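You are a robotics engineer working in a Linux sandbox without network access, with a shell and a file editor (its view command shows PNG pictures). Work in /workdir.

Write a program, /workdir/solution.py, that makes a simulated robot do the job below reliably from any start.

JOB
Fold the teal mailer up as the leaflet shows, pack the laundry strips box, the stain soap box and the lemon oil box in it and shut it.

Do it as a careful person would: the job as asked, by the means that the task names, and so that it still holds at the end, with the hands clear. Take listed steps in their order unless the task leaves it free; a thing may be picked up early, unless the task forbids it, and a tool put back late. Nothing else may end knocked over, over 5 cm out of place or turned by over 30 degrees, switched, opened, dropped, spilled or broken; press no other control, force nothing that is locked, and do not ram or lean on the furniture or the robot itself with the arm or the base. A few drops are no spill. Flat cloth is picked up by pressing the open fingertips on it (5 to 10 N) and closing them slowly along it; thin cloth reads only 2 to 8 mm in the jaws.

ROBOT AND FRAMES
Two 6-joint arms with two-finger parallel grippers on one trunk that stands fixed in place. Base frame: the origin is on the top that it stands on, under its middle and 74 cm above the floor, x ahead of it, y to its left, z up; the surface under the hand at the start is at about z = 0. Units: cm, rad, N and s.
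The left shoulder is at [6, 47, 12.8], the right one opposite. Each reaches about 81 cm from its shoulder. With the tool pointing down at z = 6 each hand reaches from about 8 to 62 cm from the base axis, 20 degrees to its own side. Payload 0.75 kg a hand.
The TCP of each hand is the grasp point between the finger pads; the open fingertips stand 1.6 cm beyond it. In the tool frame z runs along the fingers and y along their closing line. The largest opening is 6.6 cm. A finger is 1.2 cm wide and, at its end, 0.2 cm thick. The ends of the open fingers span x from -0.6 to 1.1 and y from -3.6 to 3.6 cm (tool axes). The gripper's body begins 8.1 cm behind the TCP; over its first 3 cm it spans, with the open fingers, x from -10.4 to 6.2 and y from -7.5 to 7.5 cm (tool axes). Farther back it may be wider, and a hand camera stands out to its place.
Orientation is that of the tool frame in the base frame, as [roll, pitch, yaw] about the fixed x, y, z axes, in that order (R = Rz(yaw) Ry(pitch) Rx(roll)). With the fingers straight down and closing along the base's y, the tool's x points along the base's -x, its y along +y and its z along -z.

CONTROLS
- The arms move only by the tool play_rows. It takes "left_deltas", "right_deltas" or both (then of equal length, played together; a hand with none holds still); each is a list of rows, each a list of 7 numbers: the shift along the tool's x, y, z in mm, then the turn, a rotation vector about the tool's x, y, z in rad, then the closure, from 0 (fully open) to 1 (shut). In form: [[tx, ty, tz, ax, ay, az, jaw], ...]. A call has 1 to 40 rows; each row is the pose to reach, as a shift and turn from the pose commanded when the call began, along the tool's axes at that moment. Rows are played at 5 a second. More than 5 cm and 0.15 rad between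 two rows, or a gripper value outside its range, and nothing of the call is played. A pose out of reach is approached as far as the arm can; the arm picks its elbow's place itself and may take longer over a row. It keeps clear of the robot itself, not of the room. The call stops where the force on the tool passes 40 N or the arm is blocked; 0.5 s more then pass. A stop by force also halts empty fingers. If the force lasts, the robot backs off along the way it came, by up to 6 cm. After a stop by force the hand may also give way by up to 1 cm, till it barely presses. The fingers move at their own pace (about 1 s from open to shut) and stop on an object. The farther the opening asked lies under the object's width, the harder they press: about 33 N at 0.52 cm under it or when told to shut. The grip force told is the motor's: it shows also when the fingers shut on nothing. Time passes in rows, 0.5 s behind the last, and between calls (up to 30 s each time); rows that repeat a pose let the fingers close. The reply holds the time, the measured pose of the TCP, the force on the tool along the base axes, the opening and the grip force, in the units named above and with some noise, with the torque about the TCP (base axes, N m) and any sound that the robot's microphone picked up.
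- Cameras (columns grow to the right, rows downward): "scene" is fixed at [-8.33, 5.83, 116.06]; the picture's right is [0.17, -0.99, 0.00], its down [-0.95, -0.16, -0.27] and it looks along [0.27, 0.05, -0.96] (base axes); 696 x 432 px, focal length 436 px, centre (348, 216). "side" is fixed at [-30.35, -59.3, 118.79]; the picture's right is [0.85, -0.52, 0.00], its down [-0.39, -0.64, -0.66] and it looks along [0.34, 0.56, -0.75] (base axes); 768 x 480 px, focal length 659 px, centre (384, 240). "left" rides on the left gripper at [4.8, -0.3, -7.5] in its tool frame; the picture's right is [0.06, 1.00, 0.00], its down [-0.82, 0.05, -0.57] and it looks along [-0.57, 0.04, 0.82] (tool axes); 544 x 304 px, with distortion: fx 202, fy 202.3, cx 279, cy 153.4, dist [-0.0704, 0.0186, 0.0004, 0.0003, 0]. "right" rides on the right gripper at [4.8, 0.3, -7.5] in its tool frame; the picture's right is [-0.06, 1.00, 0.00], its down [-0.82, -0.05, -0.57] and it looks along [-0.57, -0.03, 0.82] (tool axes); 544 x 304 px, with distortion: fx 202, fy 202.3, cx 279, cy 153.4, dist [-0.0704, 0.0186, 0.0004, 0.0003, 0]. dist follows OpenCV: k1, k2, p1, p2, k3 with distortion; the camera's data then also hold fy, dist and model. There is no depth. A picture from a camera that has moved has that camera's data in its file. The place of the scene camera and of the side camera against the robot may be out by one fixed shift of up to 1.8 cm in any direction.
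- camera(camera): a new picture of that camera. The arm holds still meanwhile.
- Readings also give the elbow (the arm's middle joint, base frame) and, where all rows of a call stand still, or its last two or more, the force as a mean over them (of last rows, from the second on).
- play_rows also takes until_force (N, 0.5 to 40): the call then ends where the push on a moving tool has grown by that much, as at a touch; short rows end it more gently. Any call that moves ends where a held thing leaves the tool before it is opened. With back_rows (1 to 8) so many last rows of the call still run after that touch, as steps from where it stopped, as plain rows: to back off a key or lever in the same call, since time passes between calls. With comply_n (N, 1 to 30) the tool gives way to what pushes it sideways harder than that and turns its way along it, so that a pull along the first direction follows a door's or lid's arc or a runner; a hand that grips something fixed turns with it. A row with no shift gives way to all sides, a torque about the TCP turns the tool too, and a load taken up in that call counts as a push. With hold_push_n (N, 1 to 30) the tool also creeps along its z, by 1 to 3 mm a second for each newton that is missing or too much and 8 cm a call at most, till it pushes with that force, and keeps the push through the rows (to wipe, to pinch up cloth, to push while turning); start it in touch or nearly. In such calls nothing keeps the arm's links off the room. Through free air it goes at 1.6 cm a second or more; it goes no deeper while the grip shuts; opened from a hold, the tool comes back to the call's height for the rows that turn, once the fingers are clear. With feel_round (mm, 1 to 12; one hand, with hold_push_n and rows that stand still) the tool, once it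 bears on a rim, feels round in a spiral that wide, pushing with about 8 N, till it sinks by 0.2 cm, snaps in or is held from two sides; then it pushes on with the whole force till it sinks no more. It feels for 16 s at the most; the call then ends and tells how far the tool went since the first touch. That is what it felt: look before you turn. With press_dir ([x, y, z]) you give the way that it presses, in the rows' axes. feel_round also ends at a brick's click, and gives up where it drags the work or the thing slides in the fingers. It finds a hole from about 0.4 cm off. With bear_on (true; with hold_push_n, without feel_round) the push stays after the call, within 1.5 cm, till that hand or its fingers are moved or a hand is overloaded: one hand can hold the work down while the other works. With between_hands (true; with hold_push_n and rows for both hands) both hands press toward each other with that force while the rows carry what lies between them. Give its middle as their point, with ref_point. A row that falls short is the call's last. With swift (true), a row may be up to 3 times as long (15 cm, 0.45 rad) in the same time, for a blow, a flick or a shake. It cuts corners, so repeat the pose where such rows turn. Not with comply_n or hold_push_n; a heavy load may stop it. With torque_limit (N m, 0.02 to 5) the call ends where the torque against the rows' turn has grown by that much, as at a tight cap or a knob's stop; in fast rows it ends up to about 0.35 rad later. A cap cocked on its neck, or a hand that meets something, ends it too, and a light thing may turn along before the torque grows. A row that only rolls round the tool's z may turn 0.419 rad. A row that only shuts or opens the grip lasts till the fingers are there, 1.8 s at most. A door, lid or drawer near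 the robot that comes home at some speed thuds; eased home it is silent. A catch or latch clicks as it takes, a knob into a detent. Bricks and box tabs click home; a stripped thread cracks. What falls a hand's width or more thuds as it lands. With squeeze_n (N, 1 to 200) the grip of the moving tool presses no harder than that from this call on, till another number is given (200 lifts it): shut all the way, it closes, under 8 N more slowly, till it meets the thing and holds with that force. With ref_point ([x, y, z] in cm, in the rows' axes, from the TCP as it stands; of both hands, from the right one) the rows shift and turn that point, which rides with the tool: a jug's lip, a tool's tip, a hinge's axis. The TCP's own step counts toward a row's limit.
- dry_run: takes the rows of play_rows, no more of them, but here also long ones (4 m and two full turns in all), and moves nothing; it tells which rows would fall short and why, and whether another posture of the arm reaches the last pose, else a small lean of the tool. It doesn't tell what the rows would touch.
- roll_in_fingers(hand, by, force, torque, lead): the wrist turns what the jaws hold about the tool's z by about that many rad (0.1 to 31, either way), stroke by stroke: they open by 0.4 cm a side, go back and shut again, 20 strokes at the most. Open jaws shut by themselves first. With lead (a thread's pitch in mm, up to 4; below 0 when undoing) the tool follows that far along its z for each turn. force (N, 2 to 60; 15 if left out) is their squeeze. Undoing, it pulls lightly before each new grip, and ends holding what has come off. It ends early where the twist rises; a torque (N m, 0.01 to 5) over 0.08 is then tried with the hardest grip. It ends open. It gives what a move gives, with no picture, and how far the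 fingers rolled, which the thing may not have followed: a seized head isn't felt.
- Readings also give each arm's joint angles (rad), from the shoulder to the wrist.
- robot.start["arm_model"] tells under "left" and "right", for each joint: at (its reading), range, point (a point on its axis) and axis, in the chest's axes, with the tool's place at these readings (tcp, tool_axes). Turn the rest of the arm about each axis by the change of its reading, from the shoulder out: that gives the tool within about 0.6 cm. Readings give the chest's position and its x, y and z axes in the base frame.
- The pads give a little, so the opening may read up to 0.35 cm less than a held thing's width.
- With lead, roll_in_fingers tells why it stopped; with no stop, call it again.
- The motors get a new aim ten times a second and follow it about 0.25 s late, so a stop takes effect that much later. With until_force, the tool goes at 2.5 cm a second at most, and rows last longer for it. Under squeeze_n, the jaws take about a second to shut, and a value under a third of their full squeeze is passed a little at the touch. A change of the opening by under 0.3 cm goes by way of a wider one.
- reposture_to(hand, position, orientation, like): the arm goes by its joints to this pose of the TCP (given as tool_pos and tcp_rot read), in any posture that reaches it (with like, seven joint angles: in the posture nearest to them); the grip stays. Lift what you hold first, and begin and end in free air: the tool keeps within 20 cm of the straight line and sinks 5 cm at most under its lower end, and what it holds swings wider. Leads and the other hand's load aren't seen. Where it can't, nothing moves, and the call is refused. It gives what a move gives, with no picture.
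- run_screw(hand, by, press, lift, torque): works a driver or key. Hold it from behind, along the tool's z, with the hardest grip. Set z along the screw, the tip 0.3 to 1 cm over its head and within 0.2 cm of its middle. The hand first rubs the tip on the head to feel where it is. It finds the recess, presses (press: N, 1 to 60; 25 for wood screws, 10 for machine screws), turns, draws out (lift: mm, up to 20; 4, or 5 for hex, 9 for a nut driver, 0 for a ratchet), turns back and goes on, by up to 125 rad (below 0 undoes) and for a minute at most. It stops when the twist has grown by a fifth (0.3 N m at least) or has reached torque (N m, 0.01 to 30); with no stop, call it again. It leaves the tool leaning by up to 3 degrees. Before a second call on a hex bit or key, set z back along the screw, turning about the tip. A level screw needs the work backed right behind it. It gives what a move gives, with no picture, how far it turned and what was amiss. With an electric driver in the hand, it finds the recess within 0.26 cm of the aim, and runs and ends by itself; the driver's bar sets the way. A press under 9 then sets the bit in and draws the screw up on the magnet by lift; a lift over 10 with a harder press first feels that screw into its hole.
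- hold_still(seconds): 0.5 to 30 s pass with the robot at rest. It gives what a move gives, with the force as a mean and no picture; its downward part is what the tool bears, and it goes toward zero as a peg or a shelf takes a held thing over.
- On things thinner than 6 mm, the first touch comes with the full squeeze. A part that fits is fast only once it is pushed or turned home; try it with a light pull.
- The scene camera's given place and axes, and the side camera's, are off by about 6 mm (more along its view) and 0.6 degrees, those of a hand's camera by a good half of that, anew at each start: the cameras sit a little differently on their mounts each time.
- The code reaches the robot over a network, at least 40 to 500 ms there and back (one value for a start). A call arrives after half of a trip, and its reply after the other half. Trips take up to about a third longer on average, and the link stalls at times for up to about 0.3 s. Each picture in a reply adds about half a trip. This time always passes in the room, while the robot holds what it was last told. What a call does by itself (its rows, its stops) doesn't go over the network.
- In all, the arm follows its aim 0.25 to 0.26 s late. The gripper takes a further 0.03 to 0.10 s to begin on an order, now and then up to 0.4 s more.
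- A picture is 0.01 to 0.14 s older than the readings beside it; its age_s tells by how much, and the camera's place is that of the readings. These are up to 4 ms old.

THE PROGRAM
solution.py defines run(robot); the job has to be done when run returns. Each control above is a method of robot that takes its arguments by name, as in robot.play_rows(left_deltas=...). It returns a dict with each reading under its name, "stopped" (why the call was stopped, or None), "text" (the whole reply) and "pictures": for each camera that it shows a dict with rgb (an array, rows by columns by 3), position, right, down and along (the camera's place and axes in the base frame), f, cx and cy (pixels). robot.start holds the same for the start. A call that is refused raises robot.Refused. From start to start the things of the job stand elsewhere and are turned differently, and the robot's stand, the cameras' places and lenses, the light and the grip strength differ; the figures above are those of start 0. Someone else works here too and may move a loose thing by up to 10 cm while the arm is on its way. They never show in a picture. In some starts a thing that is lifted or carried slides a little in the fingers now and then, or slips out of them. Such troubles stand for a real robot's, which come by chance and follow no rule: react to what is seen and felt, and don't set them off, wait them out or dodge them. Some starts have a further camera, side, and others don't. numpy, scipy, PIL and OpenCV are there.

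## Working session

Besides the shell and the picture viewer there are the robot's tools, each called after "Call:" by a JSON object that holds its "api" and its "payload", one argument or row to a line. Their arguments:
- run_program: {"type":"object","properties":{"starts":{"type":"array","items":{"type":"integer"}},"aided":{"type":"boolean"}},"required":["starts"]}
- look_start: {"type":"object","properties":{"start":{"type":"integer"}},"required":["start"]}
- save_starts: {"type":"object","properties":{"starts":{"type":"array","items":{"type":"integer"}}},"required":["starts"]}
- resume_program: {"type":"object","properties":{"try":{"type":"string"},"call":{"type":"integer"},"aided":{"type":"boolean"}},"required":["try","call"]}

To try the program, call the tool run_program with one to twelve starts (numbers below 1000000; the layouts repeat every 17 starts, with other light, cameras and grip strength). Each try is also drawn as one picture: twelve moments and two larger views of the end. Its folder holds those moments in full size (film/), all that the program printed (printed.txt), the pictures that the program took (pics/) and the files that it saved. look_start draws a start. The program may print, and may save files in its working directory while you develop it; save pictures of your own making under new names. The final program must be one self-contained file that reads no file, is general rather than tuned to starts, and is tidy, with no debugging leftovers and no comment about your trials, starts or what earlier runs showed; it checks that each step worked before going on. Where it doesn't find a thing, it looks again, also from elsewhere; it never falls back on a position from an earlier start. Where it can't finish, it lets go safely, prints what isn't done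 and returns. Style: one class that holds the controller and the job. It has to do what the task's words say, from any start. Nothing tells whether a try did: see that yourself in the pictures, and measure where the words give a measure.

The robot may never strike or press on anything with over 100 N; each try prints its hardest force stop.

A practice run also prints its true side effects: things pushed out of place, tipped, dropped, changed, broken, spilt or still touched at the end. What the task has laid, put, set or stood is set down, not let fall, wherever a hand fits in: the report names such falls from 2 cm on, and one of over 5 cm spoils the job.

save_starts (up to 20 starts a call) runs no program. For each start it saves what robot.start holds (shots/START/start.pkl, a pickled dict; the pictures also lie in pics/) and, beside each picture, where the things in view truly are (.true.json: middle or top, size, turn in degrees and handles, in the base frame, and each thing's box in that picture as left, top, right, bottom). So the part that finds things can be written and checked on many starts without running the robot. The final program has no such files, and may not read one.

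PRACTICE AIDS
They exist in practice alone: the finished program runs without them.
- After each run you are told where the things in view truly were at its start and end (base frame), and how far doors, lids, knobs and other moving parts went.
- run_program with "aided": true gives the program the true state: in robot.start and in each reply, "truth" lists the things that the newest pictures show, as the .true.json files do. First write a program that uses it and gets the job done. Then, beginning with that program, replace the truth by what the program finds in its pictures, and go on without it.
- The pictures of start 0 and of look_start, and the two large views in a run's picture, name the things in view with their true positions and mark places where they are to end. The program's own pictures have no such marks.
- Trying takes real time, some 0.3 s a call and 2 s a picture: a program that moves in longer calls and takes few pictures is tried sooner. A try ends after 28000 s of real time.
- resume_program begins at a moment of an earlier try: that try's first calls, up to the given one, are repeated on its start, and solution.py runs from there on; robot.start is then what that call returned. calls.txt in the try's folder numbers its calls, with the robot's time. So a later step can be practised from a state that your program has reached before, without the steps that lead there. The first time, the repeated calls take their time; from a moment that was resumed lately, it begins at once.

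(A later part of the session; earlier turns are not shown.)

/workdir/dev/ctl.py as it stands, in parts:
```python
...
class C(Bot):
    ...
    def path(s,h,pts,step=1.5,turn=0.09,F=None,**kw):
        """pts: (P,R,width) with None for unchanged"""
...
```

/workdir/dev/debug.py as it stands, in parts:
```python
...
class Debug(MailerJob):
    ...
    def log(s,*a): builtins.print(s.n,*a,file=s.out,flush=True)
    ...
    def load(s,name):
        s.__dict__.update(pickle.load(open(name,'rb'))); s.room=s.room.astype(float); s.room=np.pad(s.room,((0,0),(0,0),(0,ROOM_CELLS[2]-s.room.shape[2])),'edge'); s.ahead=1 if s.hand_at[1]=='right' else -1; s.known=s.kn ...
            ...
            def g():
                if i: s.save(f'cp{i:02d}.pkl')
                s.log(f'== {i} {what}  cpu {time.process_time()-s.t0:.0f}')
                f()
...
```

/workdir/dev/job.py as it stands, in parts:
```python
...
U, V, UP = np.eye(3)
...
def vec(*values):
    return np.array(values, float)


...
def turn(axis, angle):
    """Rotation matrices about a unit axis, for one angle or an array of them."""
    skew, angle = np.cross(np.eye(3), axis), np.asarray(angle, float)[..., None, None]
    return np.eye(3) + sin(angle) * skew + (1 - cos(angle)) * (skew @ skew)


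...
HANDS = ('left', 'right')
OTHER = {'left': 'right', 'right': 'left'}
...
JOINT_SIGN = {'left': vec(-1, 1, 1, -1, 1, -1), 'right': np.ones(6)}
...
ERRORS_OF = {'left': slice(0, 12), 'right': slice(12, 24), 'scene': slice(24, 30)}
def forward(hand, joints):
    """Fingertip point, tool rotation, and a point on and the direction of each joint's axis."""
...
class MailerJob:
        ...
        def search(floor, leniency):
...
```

```bash
cd /workdir; cat src/f_pack.py
```

```text
    # -------------------------------------------------------------------------------- the packing

    def spot(self, name, views, anywhere):
        """Looks for a box near where it was last seen, or all over the table; tells whether it shows."""
        centre, span = (vec(6 + 24 * self.ahead, 0), 45) if anywhere else (self.boxes[name], 13)
        box, score = max((self.find_box(name, view, centre, span, .4, [BOARD_TOP], [0]) for view in views),
                         key=lambda option: option[1])
        if score > .5:
            self.boxes[name] = box
        return score > .5

    def seek(self, name):
        """Looks for a box with all cameras, from new places too while it doesn't show."""
        for attempt in range(8):
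            if attempt:
                target = np.r_[self.boxes.get(name, next(iter(self.boxes.values()), self.place))[:2], 0]
                hand = HANDS[(int(target[1] < 0) + (attempt in (3, 6))) % 2]
                postures = self.random.choice(self.viewpoints(hand, target, (30, 40), (55, 75))[0], 6)
                self.transit(hand, postures[np.argmin(length(postures - self.aim[hand]))], WIDE)
            views = [self.shoot(camera) for camera in ('scene', *HANDS)]
            if (name in self.boxes and self.spot(name, views, False)
                    or (attempt > 1 or name not in self.boxes) and self.spot(name, views, True)):
                return self.boxes[name]
        raise RuntimeError('the box was not found')

    @staticmethod
    def box_grip(name, x, y, yaw, floor, slant):
        """Pose that holds a box across its width, with the camera toward `yaw`."""
        return vec(x, y, floor + BOXES[name].grip), tool(slope(yaw, slant - 90), slope(yaw, 0)), 0.

    def pick_paths(self, name, slant):
        """Hovering and gripping pose over a box, both ways round."""
        (x, y, yaw, top), size = self.boxes[name], BOXES[name].size
        return [[moved(self.box_grip(name, x, y, yaw + half, top - size[2], slant), rise * UP,
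                       opening=min(WIDE, size[1] + 2.2)) for rise in (10, 0)] for half in (0, 180)]

    def pick_path(self, hand, name, slant):
        """The easier way round to pick a box, and its slack."""
        return max(((path, self.posture(hand, path)[1]) for path in self.pick_paths(name, slant)),
                   key=lambda option: option[1])

    def pick(self, hand, name, slant):
        """Comes down on a box, following it with the hand's camera, and grips it; gives the grip's pose."""
        self.approach(hand, self.pick_path(hand, name, slant)[0])
        self.engaged.append(hand)
        for looks in range(5):
            guess = self.boxes[name]
            box, score = self.find_box(name, self.shoot(hand), guess, 3, .12, (0, BOARD_TOP))
            if score < .5:
                raise InterruptedError('the box does not show under the hand')
            self.boxes[name] = box
            grip = min((path[1] for path in self.pick_paths(name, slant)),
                       key=lambda pose: abs(pose[1] - self.pose(hand)[1]).sum())
            if looks and length((box - guess)[:2]) < .5:
                break
            self.follow(hand, [moved(grip, 4 * UP)], step=2)
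        self.follow(hand, [moved(grip, 2.5 * UP), grip], step=.8)
        if forward(hand, self.joints(hand))[0][2] > grip[0][2] + .55:
            raise InterruptedError('a finger came down on something')
        self.jaws(hand, 0, squeeze=20)
        if not self.holds(hand, name):
            raise InterruptedError('the box is not square in the fingers')
        return moved(grip, opening=0.)

    def holds(self, hand, name):
        return self.opening[hand] < .1 and abs(self.width(hand) - BOXES[name].size[1] + .15) < .4

    def in_mailer(self, box):
        """A box's u, v and its turn from the mailer's v axis."""
        u, v, _ = self.unplaced(box[:3])
        return vec(u, v, (box[2] - self.place[2]) % 180 - 90)

    def vacancy(self, name):
        """Where across the mailer a box goes, and the height of what it is to lie on."""
        def gap(u):
            return min((abs(u - at) - BOXES[other].size[:2] @ abs(vec(sin(yaw), cos(yaw))) / 2
                        for other, (at, _, yaw) in self.packed.items()), default=np.inf) - box.size[1] / 2

        box = BOXES[name]
        u = box.u if box.lean else max(np.arange(-2, 2, .1), key=gap)
        return u, 2 * MID + (1.7 if gap(u) < .15 else 0)

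    def berth(self, name, slant, v=BOX_V):
        """Path down into the mailer; the outer boxes lean so that the hand keeps off the side walls."""
        (u, floor), box = self.vacancy(name), BOXES[name]
        level = self.box_grip(name, u, v, 90, floor + .05, slant)
        down = swung(level, vec(u - np.sign(box.lean) * box.size[1] / 2, 0, floor), V, -box.lean)
        return [[moved(level, (-u / 3, -2, 10.5))], [moved(down, (0, -.8, 8)), moved(down, 2.5 * UP)], [down]]

    def placing(self, name):
        """Ways to set a box down in the mailer with a grip that can also pick it."""
        card, ways = self.card(), []
        for side, slant in product(SIDES, (15, 28)):
            stages = [[moved(pose, opening=BOXES[name].size[1]) for pose in stage] for stage in self.berth(name, slant)]
            way = self.way(side, stages, cKDTree(card))
            ways.append(way._replace(margin=min(way.margin, self.pick_path(way.hand, name, slant)[1] / 12)))
        return ways, [], card

    def carry(self, hand, name, slant):
        """Takes the gripped box to the mailer, sees how it sits in the fingers by then, and sets it down."""
        box, (u, floor) = BOXES[name], self.vacancy(name)
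        self.approach(hand, self.on_table(sum(self.berth(name, slant), [])))
        self.glance()
        tip = forward(hand, self.joints(hand))[0]
        held, score = self.find_box(name, self.shoot(hand), tip, 2, .12, tip[2] - box.grip - vec(0, .3, .6))
        aside, slid, askew = self.in_mailer(held) - self.unplaced(tip) * (1, 1, 0)
        slid *= score > .5 and abs(aside) < .8 and abs(askew) < 15
        (over,), near, down = self.berth(name, slant, BOX_V - slid)
        self.work(hand, near, fragile=True)
        self.work(hand, down, step=.5, fragile=True)
        self.jaws(hand, box.size[1] + (.8 if box.lean else .25))
        self.boxes[name] = np.r_[placed(vec(u, BOX_V, 0)[None], self.place)[0, :2], self.place[2] + 90, floor]
        self.work(hand, [moved(pose, opening=self.opening[hand]) for pose in near[::-1]] + [moved(over, opening=WIDE)])
        self.engaged.remove(hand)
        self.glance()
        lying, score = self.find_box(name, self.shoot(hand), self.boxes[name], 3, .12, [floor])
        if score > .4:
            self.packed[name] = self.in_mailer(lying)

    def put_back(self, hand, name, grip):
        """After a mishap: lowers the box to where it was picked, or notes where it left the fingers."""
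        self.reposture(hand, self.joints(hand))
        point, rotation, _ = self.pose(hand)
        if self.holds(hand, name):
            self.follow(hand, [(np.maximum(point, (-np.inf, -np.inf, 11)), rotation, 0.)], fragile=True)
            self.approach(hand, [moved(grip, 10 * UP), grip])
            self.follow(hand, [grip], step=.8, fragile=True)
        else:
            self.boxes[name][:2] = point[:2]

    def pack(self, name):
        room = self.room

        def step(_):
            box = self.seek(name)
            if (abs(self.in_mailer(box)[:2]) < (HALF_U, HALF_V)).all():
                self.packed[name] = self.in_mailer(box)
                return
            self.room = np.minimum(room, length(ROOM_POINTS - (*box[:2], 0)) - 6)
            way, = self.arrange(lambda: self.placing(name))
            self.room = room
            hand, slant = way.hand, 90 + np.degrees(np.arcsin(way.stages[0][0][1][2, 2]))
            self.make_room(way)
            grip = self.pick(hand, name, slant)
            try:
                self.follow(hand, [moved(grip, 10 * UP)], fragile=True)
                self.carry(hand, name, slant)
            except self.snags:
                self.put_back(hand, name, grip)
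                raise

        self.pursue(step, lambda: name in self.packed, tries=7)
        self.room = room

    # ------------------------------------------------------------------------------ the whole job

    def steps(self):
        names = {1: 'right', -1: 'left'}
        return [('find the blank and pull it into the open', self.survey),
                ('lift the front wall off the table', self.prise_front),
                ('raise the back wall', self.raise_back),
                ('raise the front wall', self.raise_front),
                *((f'fold in the {names[side]} {end} ear', partial(self.fold_ear, end, side))
                  for side in SIDES for end in ('back', 'front')),
                *((f'fold the {names[side]} side wall', partial(self.fold_side, side)) for side in SIDES),
                *((f'pack the {name} box', partial(self.pack, name)) for name in BOXES),
                ('fold the tuck flap', self.crease_tuck),
                *((f'fold the {names[side]} wing', partial(self.crease_wing, side)) for side in SIDES),
                ('shut the lid', self.shut_lid)]

    def run(self):
        steps = self.steps()
        for number, (_, step) in enumerate(steps):
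            try:
                step()
            except (RuntimeError, *self.snags) as failure:
                self.let_go()
                print(f'Stopped, since {failure}. Not done:', '; '.join(what for what, _ in steps[number:]))
                return
        print('The mailer is folded, packed and shut.')


def run(robot):
    MailerJob(robot).run()
```

```bash
cd /workdir; cat > tmp/fw.py <<'E'
import sys,pickle,glob,re; sys.path.insert(0,'/workdir/dev')
from job import *
np.set_printoptions(precision=1,suppress=True,linewidth=200)
for run in sorted(sum([glob.glob(f'/workdir/runs/{a}*') for a in sys.argv[1:]],[])):
    try: _,_,calls=pickle.load(open(run+'/records.pkl','rb'))
    except Exception: continue
    L=open(run+'/log.txt').read()
    st={int(m.group(2)):int(m.group(1)) for m in re.finditer(r'(\d+) == (\d+)',L)}
    if 3 not in st: continue
    for m in re.finditer(r'(\d+)   plan stay (.*)\n(?:.*\n){1,3}?(\d+)    hold (.) \[ *-?7\. +2.8 +0.3\] (\[.*?\]).*',L):
        n=int(m.group(3))
        if not st[3]<n<st.get(4,9999): continue
        hh='right' if m.group(4)=='r' else 'left'; h=OTHER[hh]; out=[]
        for c in calls:
            if not n<=c['n']<=n+3 or c['control']!='play_rows': continue
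            r=c['reading']; T={x['name'][12:]:x for x in r['truth'] if 'teal' in x['name']}; g=lambda k:T.get(k,{}).get('now')
            q=np.degrees(np.delete(r[h+'_joint angles'],2))*JOINT_SIGN[h]+c['errors'][ERRORS_OF[h]][:6]; M=turn(UP,c['place'][2]); P,R=forward(h,q)[:2]; A=forward(h,c['aim'][h])[0]
            p=(P-c['place']*(1,1,0))@M; mm=T.get('',{})
            out.append(f"\n     {c['n']} p{p} e{(P-A)@M} Fw{vec(*r[h+'_force'])@M} Fh{vec(*r[hh+'_force'])@M} F={g('front wall')} {mm.get('centre')} {mm.get('yaw')} t{mm.get('tilt')}")
        res=re.search(r'look (.*)',L[m.end():]).group(1)
        print(run.split('/')[-1],m.group(2),m.group(5),'->',res,*out[1:3])
E
python tmp/fw.py 088 083
```

```text
083_start18 c1.0 right#4/8 m3.0 r1.0 left#27/160 m1.4 r1.4 [-0.26 -0.   -0.97] -> -19.5,-10.3,90 off 0.2,0.4,-1 F=88/87 eRF=-36/-36 eLF=-35/-36 
     259 p[-1.6 -1.3  2.7] e[ 0.6 -0.5  1.7] Fw[-7.7 -7.9 17.1] Fh[-2.2  2.3 14.6] F=151.0 [-19.3, -9.9, 0.2] 89.0 t0 
     260 p[-1.5 -1.   2. ] e[ 0.7 -0.1  1. ] Fw[-2.3 -3.9 15.4] Fh[-1.2  2.8 15.1] F=160.0 [-19.3, -9.9, 0.2] 89.0 t0
083_start21 c1.0 left#6/8 m3.0 r1.1 right#31/160 m1.0 r1.0 [-0.17  0.2  -0.97] -> 35.9,5.3,-46 off -0.1,-0.2,-0 F=79/78 
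     248 p[-1.9 -4.1  2.7] e[ 0.3 -3.3  1.7] Fw[ 0.5 -9.5 12.6] Fh[ 0.2  3.9 11.1] F=131.3 [35.7, 5.0, 0.2] -45.0 t0 
     249 p[-1.9 -4.2  2.6] e[ 0.3 -3.3  1.5] Fw[  1.2 -10.   15.2] Fh[-0.6  1.4 13.2] F=131.5 [35.7, 5.0, 0.2] -45.0 t0
083_start21 c1.0 left#6/8 m3.4 r1.2 right#31/160 m1.0 r1.0 [-0.17  0.2  -0.97] -> 36.2,5.6,-48 off -0.2,-0.3,0  
     273 p[-1.8 -4.2  3.1] e[ 0.4 -3.3  2.4] Fw[  0.  -10.3  13.8] Fh[-1.   4.7 11.4] F=128.9 [35.8, 5.1, 0.2] -46.0 t0 
     274 p[-1.7 -4.5  2.6] e[ 0.5 -3.7  1.9] Fw[  0.6 -11.3  16.9] Fh[ 0.7  3.8 10.6] F=129.0 [35.8, 5.1, 0.2] -46.0 t0
083_start21 c0.8 left#6/8 m3.2 r0.8 right#84/160 m0.9 r0.9 [-0.17  0.2  -0.97] -> 36.4,6.1,-51 off -0.2,-0.3,0 F=86/85 eRF=-12/-12 eLF=-11/-12 
     298 p[-1.7 -2.8  2.9] e[ 0.5 -2.   2.5] Fw[-4.3 -4.4 15.7] Fh[ 0.1 -0.5  9.5] F=143.3 [36.0, 5.4, 0.2] -49.0 t0 
     299 p[-1.6 -2.9  2.4] e[ 0.6 -2.1  1.9] Fw[-6.4 -4.2 21.4] Fh[0.1 0.1 9.5] F=147.8 [36.0, 5.4, 0.2] -49.0 t0
083_start28 c1.0 left#4/8 m3.0 r1.1 right#27/160 m1.4 r1.4 [-0.26 -0.   -0.97] -> 26.2,12.4,-92 off 0.1,0.1,-0 F=89/88 Tk=9/0 eRF=-36/-36 wR=6/0 eLF=-35/-36 
     235 p[-1.6 -1.3  2.6] e[ 0.6 -0.5  1.6] Fw[-6.1 -7.3 19.6] Fh[-2.4  2.3  8.7] F=151.9 [26.3, 12.6, 0.2] -92.0 t0 
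     236 p[-1.5 -1.   2. ] e[ 0.7 -0.1  1. ] Fw[-3.7 -5.1 19.2] Fh[-2.7  1.   9.2] F=160.6 [26.3, 12.6, 0.2] -92.0 t0
083_start30 c1.0 left#4/8 m2.9 r1.0 right#27/160 m1.4 r1.4 [-0.26 -0.   -0.97] -> 24.1,12.5,-91 off -0.1,0.2,-0 F=89/89 eRF=-40/-39 eLF=-40/-39 
     219 p[-1.6 -1.1  2.2] e[ 0.6 -0.3  1.2] Fw[-4.6 -4.3 19. ] Fh[-0.9  0.9 11.8] F=160.3 [24.0, 12.7, 0.2] -91.0 t0 
     220 p[-1.6 -1.1  2.2] e[ 0.6 -0.2  1.1] Fw[-11.3  -8.4  27.4] Fh[-0.8  0.4 10.7] F=161.5 [24.0, 12.7, 0.2] -91.0 t0
083_start32 c0.9 left#4/8 m2.9 r0.9 right#27/160 m1.4 r1.4 [-0.26 -0.   -0.97] -> 28.7,12.7,-76 off -0.5,-0.3,0 F=89/88 Tk=7/0 eRF=-37/-37 eLF=-35/-37 
     218 p[-1.6 -1.5  2.6] e[ 0.6 -0.6  1.6] Fw[-8.8 -6.4 21.6] Fh[-2.6  3.6  7.7] F=154.5 [28.3, 12.5, 0.2] -76.0 t0 
     219 p[-1.6 -1.3  2.1] e[ 0.6 -0.5  1. ] Fw[-8.7 -4.9 21.9] Fh[-2.2  3.5  7. ] F=160.9 [28.3, 12.4, 0.2] -76.0 t0
083_start33 c1.0 left#4/8 m3.0 r1.0 right#62/160 m1.2 r1.2 [-0.5  -0.   -0.87] -> 31.0,15.3,-76 off 0.2,0.6,1 F=89/88 eRF=-39/-38 eLF=-36/-38 
     232 p[-1.6 -1.6  2.7] e[ 0.6 -0.8  1.6] Fw[-7.5 -6.9 20.9] Fh[-3.6  3.4 14.8] F=153.1 [31.2, 15.8, 0.2] -75.0 t0 
     233 p[-1.5 -1.3  2. ] e[ 0.7 -0.5  1. ] Fw[-8.2 -6.9 22.7] Fh[-3.   4.5 14.2] F=161.1 [31.2, 15.8, 0.2] -75.0 t0
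088_start34 c1.0 left#5/8 m3.3 r1.1 right#62/160 m1.2 r1.2 [-0.5  -0.   -0.87] -> 26.6,17.5,-93 off -0.7,0.1,-0 F=88/86 eRF=-37/-37 eLF=-35/-37 
     239 p[-1.7 -1.1  2.6] e[ 0.5 -0.3  1.5] Fw[-3.  -4.5 18.4] Fh[-4.6  2.7  9.1] F=153.8 [26.0, 17.7, 0.2] -93.0 t0 
     240 p[-1.7 -0.8  2. ] e[0.5 0.  0.9] Fw[-5.  -6.3 23. ] Fh[-5.1  2.4  7.8] F=161.1 [26.0, 17.7, 0.2] -93.0 t0
088_start36 c1.0 left#5/8 m3.2 r1.1 right#62/160 m1.2 r1.2 [-0.5  -0.   -0.87] -> 26.2,17.5,-92 off 0.7,-0.1,-0 F=88/88 eRF=-38/-38 eLF=-39/-38 
     179 p[-1.7 -1.1  2.4] e[ 0.5 -0.3  1.3] Fw[-2.1 -4.2 16.9] Fh[-5.4  2.4  9.2] F=157.4 [26.9, 17.5, 0.2] -92.0 t0 
     180 p[-1.7 -1.   2. ] e[ 0.5 -0.1  1. ] Fw[-8.8 -7.6 29.2] Fh[-4.2  3.   7.6] F=161.7 [26.9, 17.5, 0.2] -92.0 t0
088_start37 c1.0 left#6/8 m3.1 r1.0 right#31/160 m1.0 r1.0 [-0.17  0.2  -0.97] -> 33.4,8.1,-47 off 0.5,0.2,-1 F=75/74 
     245 p[-1.8 -4.1  3.4] e[ 0.4 -3.2  2.3] Fw[ -1.3 -10.3  17.8] Fh[-0.7  9.5 12.9] F=128.2 [33.7, 8.1, 0.2] -45.0 t0 
     246 p[-1.6 -4.3  3.1] e[ 0.6 -3.5  2. ] Fw[  1.  -11.2  18.3] Fh[-1.7 11.4 13.6] F=128.3 [33.7, 8.1, 0.2] -45.0 t0
088_start37 c1.0 left#6/8 m3.4 r1.1 right#31/160 m1.0 r1.0 [-0.17  0.2  -0.97] -> 33.7,8.4,-49 off 0.5,0.3,-1  
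     270 p[-1.5 -4.1  3.4] e[ 0.7 -3.3  2.6] Fw[ -0.7 -10.6  17.1] Fh[-0.6  9.5 16.3] F=127.7 [34.0, 8.5, 0.2] -48.0 t0 
     271 p[-1.3 -4.5  2.8] e[ 0.9 -3.7  2. ] Fw[ -2.  -12.2  20.3] Fh[-1.3  7.8 15. ] F=127.7 [34.0, 8.5, 0.2] -48.0 t0
088_start37 c1.0 left#6/8 m3.2 r1.0 right#31/160 m1.0 r1.0 [-0.17  0.2  -0.97] -> 34.0,8.7,-50 off 0.5,0.2,-1  
     295 p[-1.5 -4.1  2.9] e[ 0.7 -3.3  2.4] Fw[  0.8 -11.9  15.2] Fh[-0.4  2.1 16.5] F=132.8 [34.3, 8.8, 0.2] -50.0 t0 
     296 p[-1.3 -4.4  2.4] e[ 0.9 -3.6  1.9] Fw[  0.4 -12.5  18.3] Fh[ 0.5  3.3 16.8] F=134.3 [34.4, 8.8, 0.2] -50.0 t0
088_start37 c0.8 left#6/8 m3.1 r0.8 right#31/160 m1.0 r1.0 [-0.17  0.2  -0.97] -> 34.4,9.0,-53 off 0.5,0.2,-1  
     320 p[-1.4 -4.4  3.2] e[ 0.8 -3.6  3.1] Fw[ -1.4 -11.3  19.4] Fh[-1.8  7.6 14.9] F=128.3 [34.5, 8.9, 0.2] -51.0 t0 
     321 p[-1.1 -4.8  2.6] e[ 1.1 -4.   2.5] Fw[ -2.9 -12.3  23.5] Fh[-1.5  7.2 16.2] F=128.3 [34.5, 8.9, 0.2] -51.0 t0
088_start39 c1.0 left#5/8 m3.2 r1.1 right#62/160 m1.2 r1.2 [-0.5  -0.   -0.87] -> 31.3,17.2,-91 off 0.2,-0.1,-1 F=89/88 eRF=-39/-37 eLF=-38/-37 
     195 p[-1.5 -0.9  2.3] e[ 0.7 -0.   1.3] Fw[-0.1 -2.7 12.6] Fh[-1.9  0.8  9.3] F=158.7 [31.5, 17.2, 0.2] -92.0 t0 
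     196 p[-1.6 -0.8  2.1] e[0.6 0.  1.1] Fw[-4.  -5.4 22.9] Fh[-1.9  2.8 10.5] F=161.1 [31.5, 17.2, 0.2] -92.0 t0
088_start40 c1.0 left#6/8 m3.0 r1.2 right#31/160 m1.0 r1.0 [-0.17  0.2  -0.97] -> 33.9,8.1,-50 off 0.1,-0.3,0 F=72/71 wR=7/0 
     231 p[-1.8 -4.3  3.2] e[ 0.4 -3.5  2.1] Fw[ -0.4 -11.2  16.7] Fh[ 0.4  1.9 11.9] F=123.3 [33.5, 7.2, 0.2] -45.0 t0 
     232 p[-1.7 -4.6  3. ] e[ 0.5 -3.7  1.9] Fw[ -1.7 -11.   18.8] Fh[ 0.2  0.1 12.4] F=123.3 [33.5, 7.2, 0.2] -45.0 t0
088_start40 c0.8 left#6/8 m3.4 r0.8 right#36/160 m1.1 r1.1 [-0.17  0.2  -0.97] -> 36.8,9.7,-67 off 0.1,-0.3,-1 wR=7/0 
     256 p[-2.  -3.1  1.9] e[ 0.2 -2.3  1.2] Fw[-1.4 -5.5  7.5] Fh[1.4 3.3 7. ] F=122.6 [35.7, 8.7, 0.2] -60.0 t0 
     257 p[-2.1 -2.9  1.2] e[ 0.1 -2.1  0.4] Fw[-2.3 -6.8  8.1] Fh[ 1.2  1.  11.8] F=115.4 [36.3, 9.0, 0.2] -63.0 t0
088_start40 c1.0 left#4/8 m3.2 r1.4 right#77/160 m1.1 r1.1 [-0.71 -0.   -0.71] -> 37.0,9.5,-68 off 0.1,-0.3,0 F=90/89 eRF=-38/-37 wR=9/0 eLF=-37/-37 
     281 p[-1.4 -1.8  3.1] e[ 0.8 -1.   2.6] Fw[-9.3 -5.3 20.8] Fh[-1.8  3.9 10.2] F=149.8 [37.0, 9.3, 0.2] -68.0 t0 
     282 p[-1.4 -1.3  2.1] e[ 0.8 -0.5  1.7] Fw[-9.2 -5.8 22. ] Fh[-3.4  4.5  8.2] F=161.1 [37.1, 9.2, 0.2] -68.0 t0
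088_start41 c1.0 left#4/8 m2.9 r1.0 right#27/160 m1.4 r1.4 [-0.26 -0.   -0.97] -> 23.9,12.5,-92 off -0.1,-0.2,0 F=89/88 eRF=-38/-38 eLF=-38/-38 
     181 p[-1.6 -1.1  2.4] e[ 0.6 -0.3  1.3] Fw[-2.5 -2.9 16.9] Fh[-2.   2.   8.9] F=158.5 [23.8, 12.3, 0.2] -92.0 t0 
     182 p[-1.5 -1.1  2.2] e[ 0.7 -0.2  1.2] Fw[-8.8 -6.1 24.9] Fh[-0.9  0.8  8.8] F=161.2 [23.8, 12.3, 0.2] -92.0 t0
088_start42 c1.0 left#4/8 m2.9 r1.1 right#27/160 m1.4 r1.4 [-0.26 -0.   -0.97] -> 26.5,12.4,-92 off -0.2,-0.4,-1 F=89/88 eRF=-37/-38 eLF=-36/-38 
     193 p[-1.5 -1.2  2.6] e[ 0.7 -0.3  1.6] Fw[-4.7 -5.3 18.1] Fh[ 1.3  0.6 10.8] F=155.7 [26.3, 12.0, 0.2] -93.0 t0 
     194 p[-1.5 -1.   2.2] e[ 0.7 -0.2  1.1] Fw[-8.  -6.7 25.4] Fh[ 0.5  0.4 11. ] F=161.2 [26.3, 12.0, 0.2] -93.0 t0
088_start43 c0.9 left#5/8 m3.3 r0.9 right#63/160 m1.1 r1.1 [-0.5  -0.   -0.87] -> 24.5,13.4,-105 off -0.4,-0.2,-0 F=89/88 eRF=-39/-38 eLF=-38/-38 
     189 p[-1.8 -1.3  2.2] e[ 0.4 -0.4  1.2] Fw[-5.2 -7.3 13. ] Fh[-0.4  1.3 13.6] F=159.1 [24.1, 13.2, 0.2] -105.0 t0 
     190 p[-1.8 -1.2  1.9] e[ 0.4 -0.3  0.9] Fw[ -8.2 -10.6  31.2] Fh[-1.8  1.9 12.3] F=161.9 [24.1, 13.2, 0.2] -105.0 t0
088_start44 c1.0 left#4/8 m3.0 r1.0 right#60/160 m1.4 r1.4 [-0.5  -0.   -0.87] -> 31.1,15.0,-75 off 0.3,0.0,-1 F=89/87 eRF=-39/-37 eLF=-33/-37 
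     179 p[-1.5 -1.6  2.7] e[ 0.7 -0.7  1.6] Fw[-4.6 -5.4 19. ] Fh[ 2.1 -1.6 20.6] F=153.3 [31.3, 14.9, 0.2] -75.0 t0 
     180 p[-1.5 -1.3  2. ] e[ 0.7 -0.5  1. ] Fw[-5.8 -5.3 19.1] Fh[ 3.1 -1.2 20.2] F=160.9 [31.3, 14.9, 0.2] -75.0 t0
088_start46 c1.0 left#4/8 m2.9 r1.0 right#27/160 m1.4 r1.4 [-0.26 -0.   -0.97] -> 23.6,12.6,-92 off -0.1,0.3,0 F=88/87 eRF=-36/-37 eLF=-37/-37 
     233 p[-1.6 -1.3  2.7] e[ 0.6 -0.5  1.7] Fw[-8.3 -5.7 23.2] Fh[ 1.9 -1.1  8.2] F=152.2 [23.4, 12.9, 0.2] -92.0 t0 
     234 p[-1.6 -1.1  2.1] e[ 0.6 -0.2  1. ] Fw[-6.  -5.1 20.8] Fh[ 2.2 -1.1  7.6] F=160.7 [23.4, 12.9, 0.2] -92.0 t0
088_start47 c1.0 left#4/8 m2.9 r1.0 right#27/160 m1.4 r1.4 [-0.26 -0.   -0.97] -> 24.5,12.4,-93 off -0.0,0.2,-1 F=87/87 eRF=-39/-37 eLF=-38/-37 
     195 p[-1.6 -1.1  2.6] e[ 0.6 -0.2  1.5] Fw[-4.9 -4.7 19.9] Fh[-1.8  2.4  8.4] F=155.1 [24.5, 12.6, 0.2] -94.0 t0 
     196 p[-1.5 -0.9  2.1] e[ 0.7 -0.1  1.1] Fw[-6.9 -4.8 21.7] Fh[-0.2  1.2  7.4] F=160.9 [24.5, 12.6, 0.2] -94.0 t0
088_start48 c1.0 left#4/8 m3.0 r1.0 right#63/160 m1.1 r1.1 [-0.5  -0.   -0.87] -> 33.1,17.2,-87 off 0.7,-0.0,-0 F=79/77 
     178 p[-1.6 -2.   3.6] e[ 0.6 -1.2  2.6] Fw[-1.9 -1.7  4.3] Fh[-2.2  3.5  6. ] F=141.5 [31.9, 16.4, 0.2] -77.0 t0 
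     180 p[-4.4 -2.7 11.5] e[ 0.   0.  -0.1] Fw[ 0.3 -0.7 -3.8] Fh[ 1.8 -2.1 -0.7] F=77.0 [33.8, 17.2, 0.2] -87.0 t0
088_start48 c0.9 left#5/8 m3.5 r1.4 right#62/160 m1.2 r1.2 [-0.5  -0.   -0.87] -> 33.3,17.0,-88 off 0.7,0.0,-0 F=92/91 eRF=-38/-39 eLF=-37/-39 
     201 p[-1.8 -1.   2.3] e[ 0.4 -0.1  1.5] Fw[-2.6 -4.  11.2] Fh[-1.1  1.7 12. ] F=158.4 [34.0, 17.0, 0.2] -88.0 t0 
     202 p[-1.7 -0.9  2. ] e[ 0.5 -0.1  1.2] Fw[-8.8 -8.4 26. ] Fh[-2.   2.3 11.2] F=161.6 [34.0, 17.0, 0.2] -88.0 t0
```

```bash
cd /workdir; sed -n 470,495p runs/088_start39/calls.txt | cut -c1-330; cat > tmp/j2.py <<'E'
import sys,pickle; sys.path.insert(0,'/workdir/dev')
from job import *
np.set_printoptions(precision=0,suppress=True,linewidth=200)
_,_,calls=pickle.load(open(f'/workdir/runs/{sys.argv[1]}/records.pkl','rb'))
for c in calls:
    if int(sys.argv[2])<=c['n']<=int(sys.argv[3]):
        print(c['n'],c['control'],*[f"{h[0]} {c['aim'][h]} tip {forward(h,c['aim'][h])[0]}" for h in HANDS])
E
python tmp/j2.py 088_start39 462 580; sed -n '/^JOINT_LOW/,/^def forward/p' src/a_base.py; sed -n '/^def hand_spheres/,/^# ----/p' src/a_base.py; sed -n '/def park/,/def look_again/p' src/c_eyes.py
```

```text
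470 758.3 s camera
471 769.4 s camera
472 769.5 s camera
473 769.7 s camera
474 771.4 s reposture_to
475 773.6 s reposture_to
476 774.8 s reposture_to
477 775.9 s reposture_to
478 777.3 s reposture_to
479 778.5 s reposture_to
480 779.7 s reposture_to
481 780.8 s reposture_to
482 783.9 s reposture_to
483 785.6 s reposture_to
484 787.0 s reposture_to
485 787.1 s camera
486 787.3 s camera
487 787.5 s camera
488 788.2 s camera
489 788.4 s camera
490 788.6 s camera
491 790.3 s reposture_to
492 792.5 s reposture_to
493 793.7 s reposture_to
494 795.0 s reposture_to
495 796.1 s reposture_to
462 play_rows l [-52.  11. 103.  20.  49. -49.] tip [38. 14.  9.] r [ 68.  33.  87. -51.  64. -72.] tip [38. -7.  4.]
463 play_rows l [-52.  11. 103.  20.  49. -49.] tip [38. 14.  9.] r [ 75.  28.  84. -47.  75. -75.] tip [33. -5. 10.]
464 reposture_to l [-55.  -1.  91.   4.  70. -11.] tip [31. 13. 23.] r [ 75.  28.  84. -47.  75. -75.] tip [33. -5. 10.]
465 play_rows l [-55.  -1.  91.   4.  70. -11.] tip [31. 13. 23.] r [ 75.  28.  84. -47.  75. -75.] tip [33. -5. 10.]
466 reposture_to l [-55.  -1.  91.   4.  70. -11.] tip [31. 13. 23.] r [60.  7. 81. -5. 73. 15.] tip [31. -7. 23.]
467 play_rows l [-55.  -1.  91.   4.  70. -11.] tip [31. 13. 23.] r [60.  7. 81. -5. 73. 15.] tip [31. -7. 23.]
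474 reposture_to l [-55.  -1.  91.   4.  70. -11.] tip [31. 13. 23.] r [ 80.  -4.  94. -24.  71.  54.] tip [21. -8. 24.]
475 reposture_to l [ -61.   31.   62.  -19.   72. -114.] tip [28. -5. 14.] r [ 80.  -4.  94. -24.  71.  54.] tip [21. -8. 24.]
478 reposture_to l [ -65.   33.   60.  -18.   70. -122.] tip [25. -8. 13.] r [ 80.  -4.  94. -24.  71.  54.] tip [21. -8. 24.]
480 reposture_to l [ -63.   29.   64.  -26.   71. -128.] tip [24. -7. 16.] r [ 80.  -4.  94. -24.  71.  54.] tip [21. -8. 24.]
484 reposture_to l [ -56.   29.   64.  -21.   61. -133.] tip [34. -6. 16.] r [ 80.  -4.  94. -24.  71.  54.] tip [21. -8. 24.]
487 reposture_to l [ -61.   32.   61.  -19.   61. -136.] tip [29. -9. 15.] r [ 80.  -4.  94. -24.  71.  54.] tip [21. -8. 24.]
489 reposture_to l [ -65.   32.   62.  -14.   56. -150.] tip [ 28. -11.  15.] r [ 80.  -4.  94. -24.  71.  54.] tip [21. -8. 24.]
492 reposture_to l [ -68.   34.   59.  -15.   58. -149.] tip [ 25. -12.  14.] r [ 80.  -4.  94. -24.  71.  54.] tip [21. -8. 24.]
494 reposture_to l [-52.  -1. 134.  22.  82. -56.] tip [22. 40.  6.] r [ 80.  -4.  94. -24.  71.  54.] tip [21. -8. 24.]
495 reposture_to l [-55.  -2.  92.   4.  70. -11.] tip [31. 13. 23.] r [ 80.  -4.  94. -24.  71.  54.] tip [21. -8. 24.]
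496 reposture_to l [-55.  -2.  92.   4.  70. -11.] tip [31. 13. 23.] r [60.  8. 80. -5. 73. 16.] tip [31. -7. 23.]
503 reposture_to l [-55.  -2.  92.   4.  70. -11.] tip [31. 13. 23.] r [ 80.  -4.  94. -24.  71.  54.] tip [21. -8. 24.]
504 reposture_to l [-48.  23.  62. -22.  90. -98.] tip [33.  5. 21.] r [ 80.  -4.  94. -24.  71.  54.] tip [21. -8. 24.]
506 reposture_to l [ -62.   32.   57.  -19.   77. -122.] tip [26. -6. 16.] r [ 80.  -4.  94. -24.  71.  54.] tip [21. -8. 24.]
509 reposture_to l [ -61.   30.   67.  -11.   72. -131.] tip [29. -2. 11.] r [ 80.  -4.  94. -24.  71.  54.] tip [21. -8. 24.]
511 reposture_to l [ -69.   35.   59.  -13.   68. -138.] tip [23. -9. 11.] r [ 80.  -4.  94. -24.  71.  54.] tip [21. -8. 24.]
514 reposture_to l [ -61.   35.   60.  -22.   80. -136.] tip [25. -4. 12.] r [ 80.  -4.  94. -24.  71.  54.] tip [21. -8. 24.]
516 reposture_to l [ -69.   37.   56.  -19.   72. -141.] tip [ 21. -10.  11.] r [ 80.  -4.  94. -24.  71.  54.] tip [21. -8. 24.]
519 reposture_to l [ -70.   41.   55.  -12.   64. -149.] tip [ 23. -12.   9.] r [ 80.  -4.  94. -24.  71.  54.] tip [21. -8. 24.]
522 reposture_to l [ -72.   41.   54.  -13.   64. -148.] tip [ 21. -13.  10.] r [ 80.  -4.  94. -24.  71.  54.] tip [21. -8. 24.]
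524 reposture_to l [ -67.   30.   65.   -6.   70. -136.] tip [25. -5. 12.] r [ 80.  -4.  94. -24.  71.  54.] tip [21. -8. 24.]
525 reposture_to l [-46. -16.  89.   4.  72. -19.] tip [34. 20. 34.] r [ 80.  -4.  94. -24.  71.  54.] tip [21. -8. 24.]
526 reposture_to l [-55.  -2.  92.   4.  70. -11.] tip [31. 13. 23.] r [ 80.  -4.  94. -24.  71.  54.] tip [21. -8. 24.]
527 reposture_to l [-55.  -2.  92.   4.  70. -11.] tip [31. 13. 23.] r [60.  8. 80. -5. 73. 16.] tip [31. -7. 23.]
534 reposture_to l [-55.  -2.  92.   4.  70. -11.] tip [31. 13. 23.] r [ 80.  -4.  94. -24.  71.  54.] tip [21. -8. 24.]
535 reposture_to l [ -65.   25.   65.   -4.   58. -116.] tip [30. -7. 20.] r [ 80.  -4.  94. -24.  71.  54.] tip [21. -8. 24.]
538 reposture_to l [ -68.   28.   63.   -7.   59. -123.] tip [27. -9. 18.] r [ 80.  -4.  94. -24.  71.  54.] tip [21. -8. 24.]
540 reposture_to l [ -53.   25.   71.  -21.   50. -103.] tip [38. -5. 18.] r [ 80.  -4.  94. -24.  71.  54.] tip [21. -8. 24.]
542 reposture_to l [ -65.   31.   64.  -18.   56. -123.] tip [ 27. -11.  15.] r [ 80.  -4.  94. -24.  71.  54.] tip [21. -8. 24.]
546 reposture_to l [ -66.   32.   64.  -18.   59. -130.] tip [ 25. -11.  14.] r [ 80.  -4.  94. -24.  71.  54.] tip [21. -8. 24.]
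549 reposture_to l [ -64.   32.   72.  -16.   56. -134.] tip [27. -7.  8.] r [ 80.  -4.  94. -24.  71.  54.] tip [21. -8. 24.]
551 reposture_to l [ -70.   35.   65.  -16.   59. -139.] tip [ 22. -11.  10.] r [ 80.  -4.  94. -24.  71.  54.] tip [21. -8. 24.]
554 reposture_to l [-47.   7.  84.  38.  83. -42.] tip [44. 25. 24.] r [ 80.  -4.  94. -24.  71.  54.] tip [21. -8. 24.]
555 reposture_to l [-55.  -2.  92.   4.  70. -11.] tip [31. 13. 23.] r [ 80.  -4.  94. -24.  71.  54.] tip [21. -8. 24.]
556 reposture_to l [-55.  -2.  92.   4.  70. -11.] tip [31. 13. 23.] r [60.  8. 80. -5. 73. 16.] tip [31. -7. 23.]
563 reposture_to l [-55.  -2.  92.   4.  70. -11.] tip [31. 13. 23.] r [ 80.  -4.  94. -24.  71.  54.] tip [21. -8. 24.]
565 reposture_to l [-65.  16.  79.  -7.  67. -64.] tip [25.  0. 17.] r [ 80.  -4.  94. -24.  71.  54.] tip [21. -8. 24.]
567 reposture_to l [-70.  25.  72. -12.  65. -90.] tip [21. -5. 13.] r [ 80.  -4.  94. -24.  71.  54.] tip [21. -8. 24.]
572 reposture_to l [ -67.   29.   69.  -15.   61. -120.] tip [24. -8. 13.] r [ 80.  -4.  94. -24.  71.  54.] tip [21. -8. 24.]
574 reposture_to l [ -72.   33.   63.  -16.   61. -132.] tip [ 20. -11.  12.] r [ 80.  -4.  94. -24.  71.  54.] tip [21. -8. 24.]
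575 reposture_to l [-58.  20.  72. -15.  66. -82.] tip [30. -1. 19.] r [ 80.  -4.  94. -24.  71.  54.] tip [21. -8. 24.]
576 reposture_to l [-55.  -2.  92.   4.  70. -11.] tip [31. 13. 23.] r [ 80.  -4.  94. -24.  71.  54.] tip [21. -8. 24.]
577 reposture_to l [-55.  -2.  92.   4.  70. -11.] tip [31. 13. 23.] r [60.  8. 80. -5. 73. 16.] tip [31. -7. 23.]
JOINT_LOW = vec(-172, -100, 30, -171, -102, -171)
JOINT_HIGH = vec(172, 67, 158, 171, 123, 171)
WIDE = 6.6
CAMERA_AT = vec(4.8, 0, -9.1)
SIGHT = vec(-sin(20), 0, cos(20))

# How far a joint stays behind its command, in degrees: by friction, and per N m of weight or push.
FRICTION = vec(.14, .11, .13, .2, .29, .17)
FRICTION_PER_WEIGHT = vec(0, .10, .11, .2, 0, .3)
SAG_PER_WEIGHT = vec(0, .15, .14, .57, .48, .72)
GIVE_PER_PUSH = vec(.19, .19, .19, .57, .57, .72)

# Spheres (x, y, z from the fingertips, radius) round one finger and round the rest of the hand.
FINGER = vec((0, .1, -.4, .5), (0, .5, -1.8, .8), (0, .7, -3.3, 1.1), (0, 1, -5, 1.4), (0, 1.2, -7, 1.7))
BODY = vec((-9, 0, -13.4, 3), (-5, 0, -14.1, 1.8), (5.4, 0, -9.8, 1.2), (-1, 0, -13.1, 3.3),
           (-1, 0, -17.6, 3.3), (0, 0, -21.6, 3.6),
           *((x, y, -10.2, 1.4) for x in (-.8, 1.8) for y in (-6.6, -4.6, -2.6, 2.6, 4.6, 6.6)))
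HAND_RADII = np.r_[np.repeat(FINGER[:, 3], 2), BODY[:, 3]]
ARM_RADII = np.r_[HAND_RADII, np.full(5, 3.8)]

# Spread of the errors that are measured anew at each start: for each arm its joint offsets and its
# camera's shift and turn, then the shift and turn of the scene camera.
ERROR_SPREAD = np.r_[np.tile((1.5, 1, 1, 2, 2.5, 2, .3, .3, .6, .4, .4, .4), 2), 1.2, 1.2, 1.5, .7, .7, .7]
ERRORS_OF = {'left': slice(0, 12), 'right': slice(12, 24), 'scene': slice(24, 30)}


def forward(hand, joints):
def hand_spheres(points, rotations, openings):
    """Centres of the spheres of HAND_RADII, from the fingertips back."""
    mirror = np.tile(vec((1, 1, 1), (1, -1, 1)), (len(FINGER), 1))
    half = np.asarray(openings, float)[..., None, None] / 2
    fingers = (np.repeat(FINGER[:, :3], 2, axis=0) + half * V) * mirror
    back = np.swapaxes(rotations, -1, -2)
    return points[..., None, :] + np.concatenate([fingers @ back, BODY[:, :3] @ back], -2)


def arm_spheres(hand, joints, opening):
    """Centres of the spheres of ARM_RADII: the hand's, then the forearm's."""
    tip, rotation, pivots, _ = forward(hand, joints)
    elbow, wrist = pivots[..., 2:3, :], pivots[..., 3:4, :]
    forearm = wrist + (elbow - wrist) * np.linspace(.2, 1, 5)[:, None]
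    return np.concatenate([hand_spheres(tip, rotation, opening), forearm], -2)


def gap_between(first, second, radii):
    """Least gap between two stacks of sphere centres that have the same radii."""
    gaps = cdist(first.reshape(-1, 3), second.reshape(-1, 3)).reshape(-1, len(radii), second.size // 3)
    return (gaps - radii[:, None] - np.resize(radii, second.size // 3)).min()


# -------------------------------------------------------------------------------------- the mailer
    def park(self, hand, coming=()):
        """Puts the hand where it hides little of the mailer and sees the inside of the wall that matters."""
        if (hand in self.watching and length((self.watching[hand] - self.place) * (1, 1, .2)) < 5
                and self.clearance(hand, WIDE, coming)(self.aim[hand]) > 2):
            return
        card = placed(self.card(), self.place)
        target = (card.mean(0) + self.place * (1, 1, 0)) / 2
        joints, settings = self.viewpoints(hand, target, coming=coming)
        azimuth, elevation, distance, roll = settings.T
        wall = 'back' if self.latched else 'front'
        eyes = self.unplaced(target + slope(azimuth, elevation).T * distance[:, None])
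        facing = unit(eyes - PANELS[wall][1]) @ panel_frames(self.angle)[0][NAMES.index(wall), :, 2]
        rays = arm_spheres(hand, joints, WIDE) - self.scene_eye
        shadows = self.scene_eye - rays * self.scene_eye[2] / rays[..., 2:]
        hiding = (cKDTree(card[:, :2]).query(shadows[..., :2])[0] < ARM_RADII).mean(-1)
        cost = ((wrap(azimuth - atan2(*(SHOULDER[hand] - target)[1::-1])) / 50) ** 2 + 2 * hiding
                + 10 * np.maximum(.42 - facing, 0) + abs(elevation - 50) / 20 + distance / 20 + abs(roll) / 60)
        self.transit(hand, joints[np.argmin(cost)], WIDE)
        self.watching[hand] = self.place

    def look(self, *unsure):
        """Parks the free hands and measures the mailer."""
        for hand in HANDS:
            if hand not in self.engaged:
                self.park(hand)
        self.track([self.shoot(camera) for camera in ('scene', *HANDS)], unsure)

    def look_again(self, *unsure):
```

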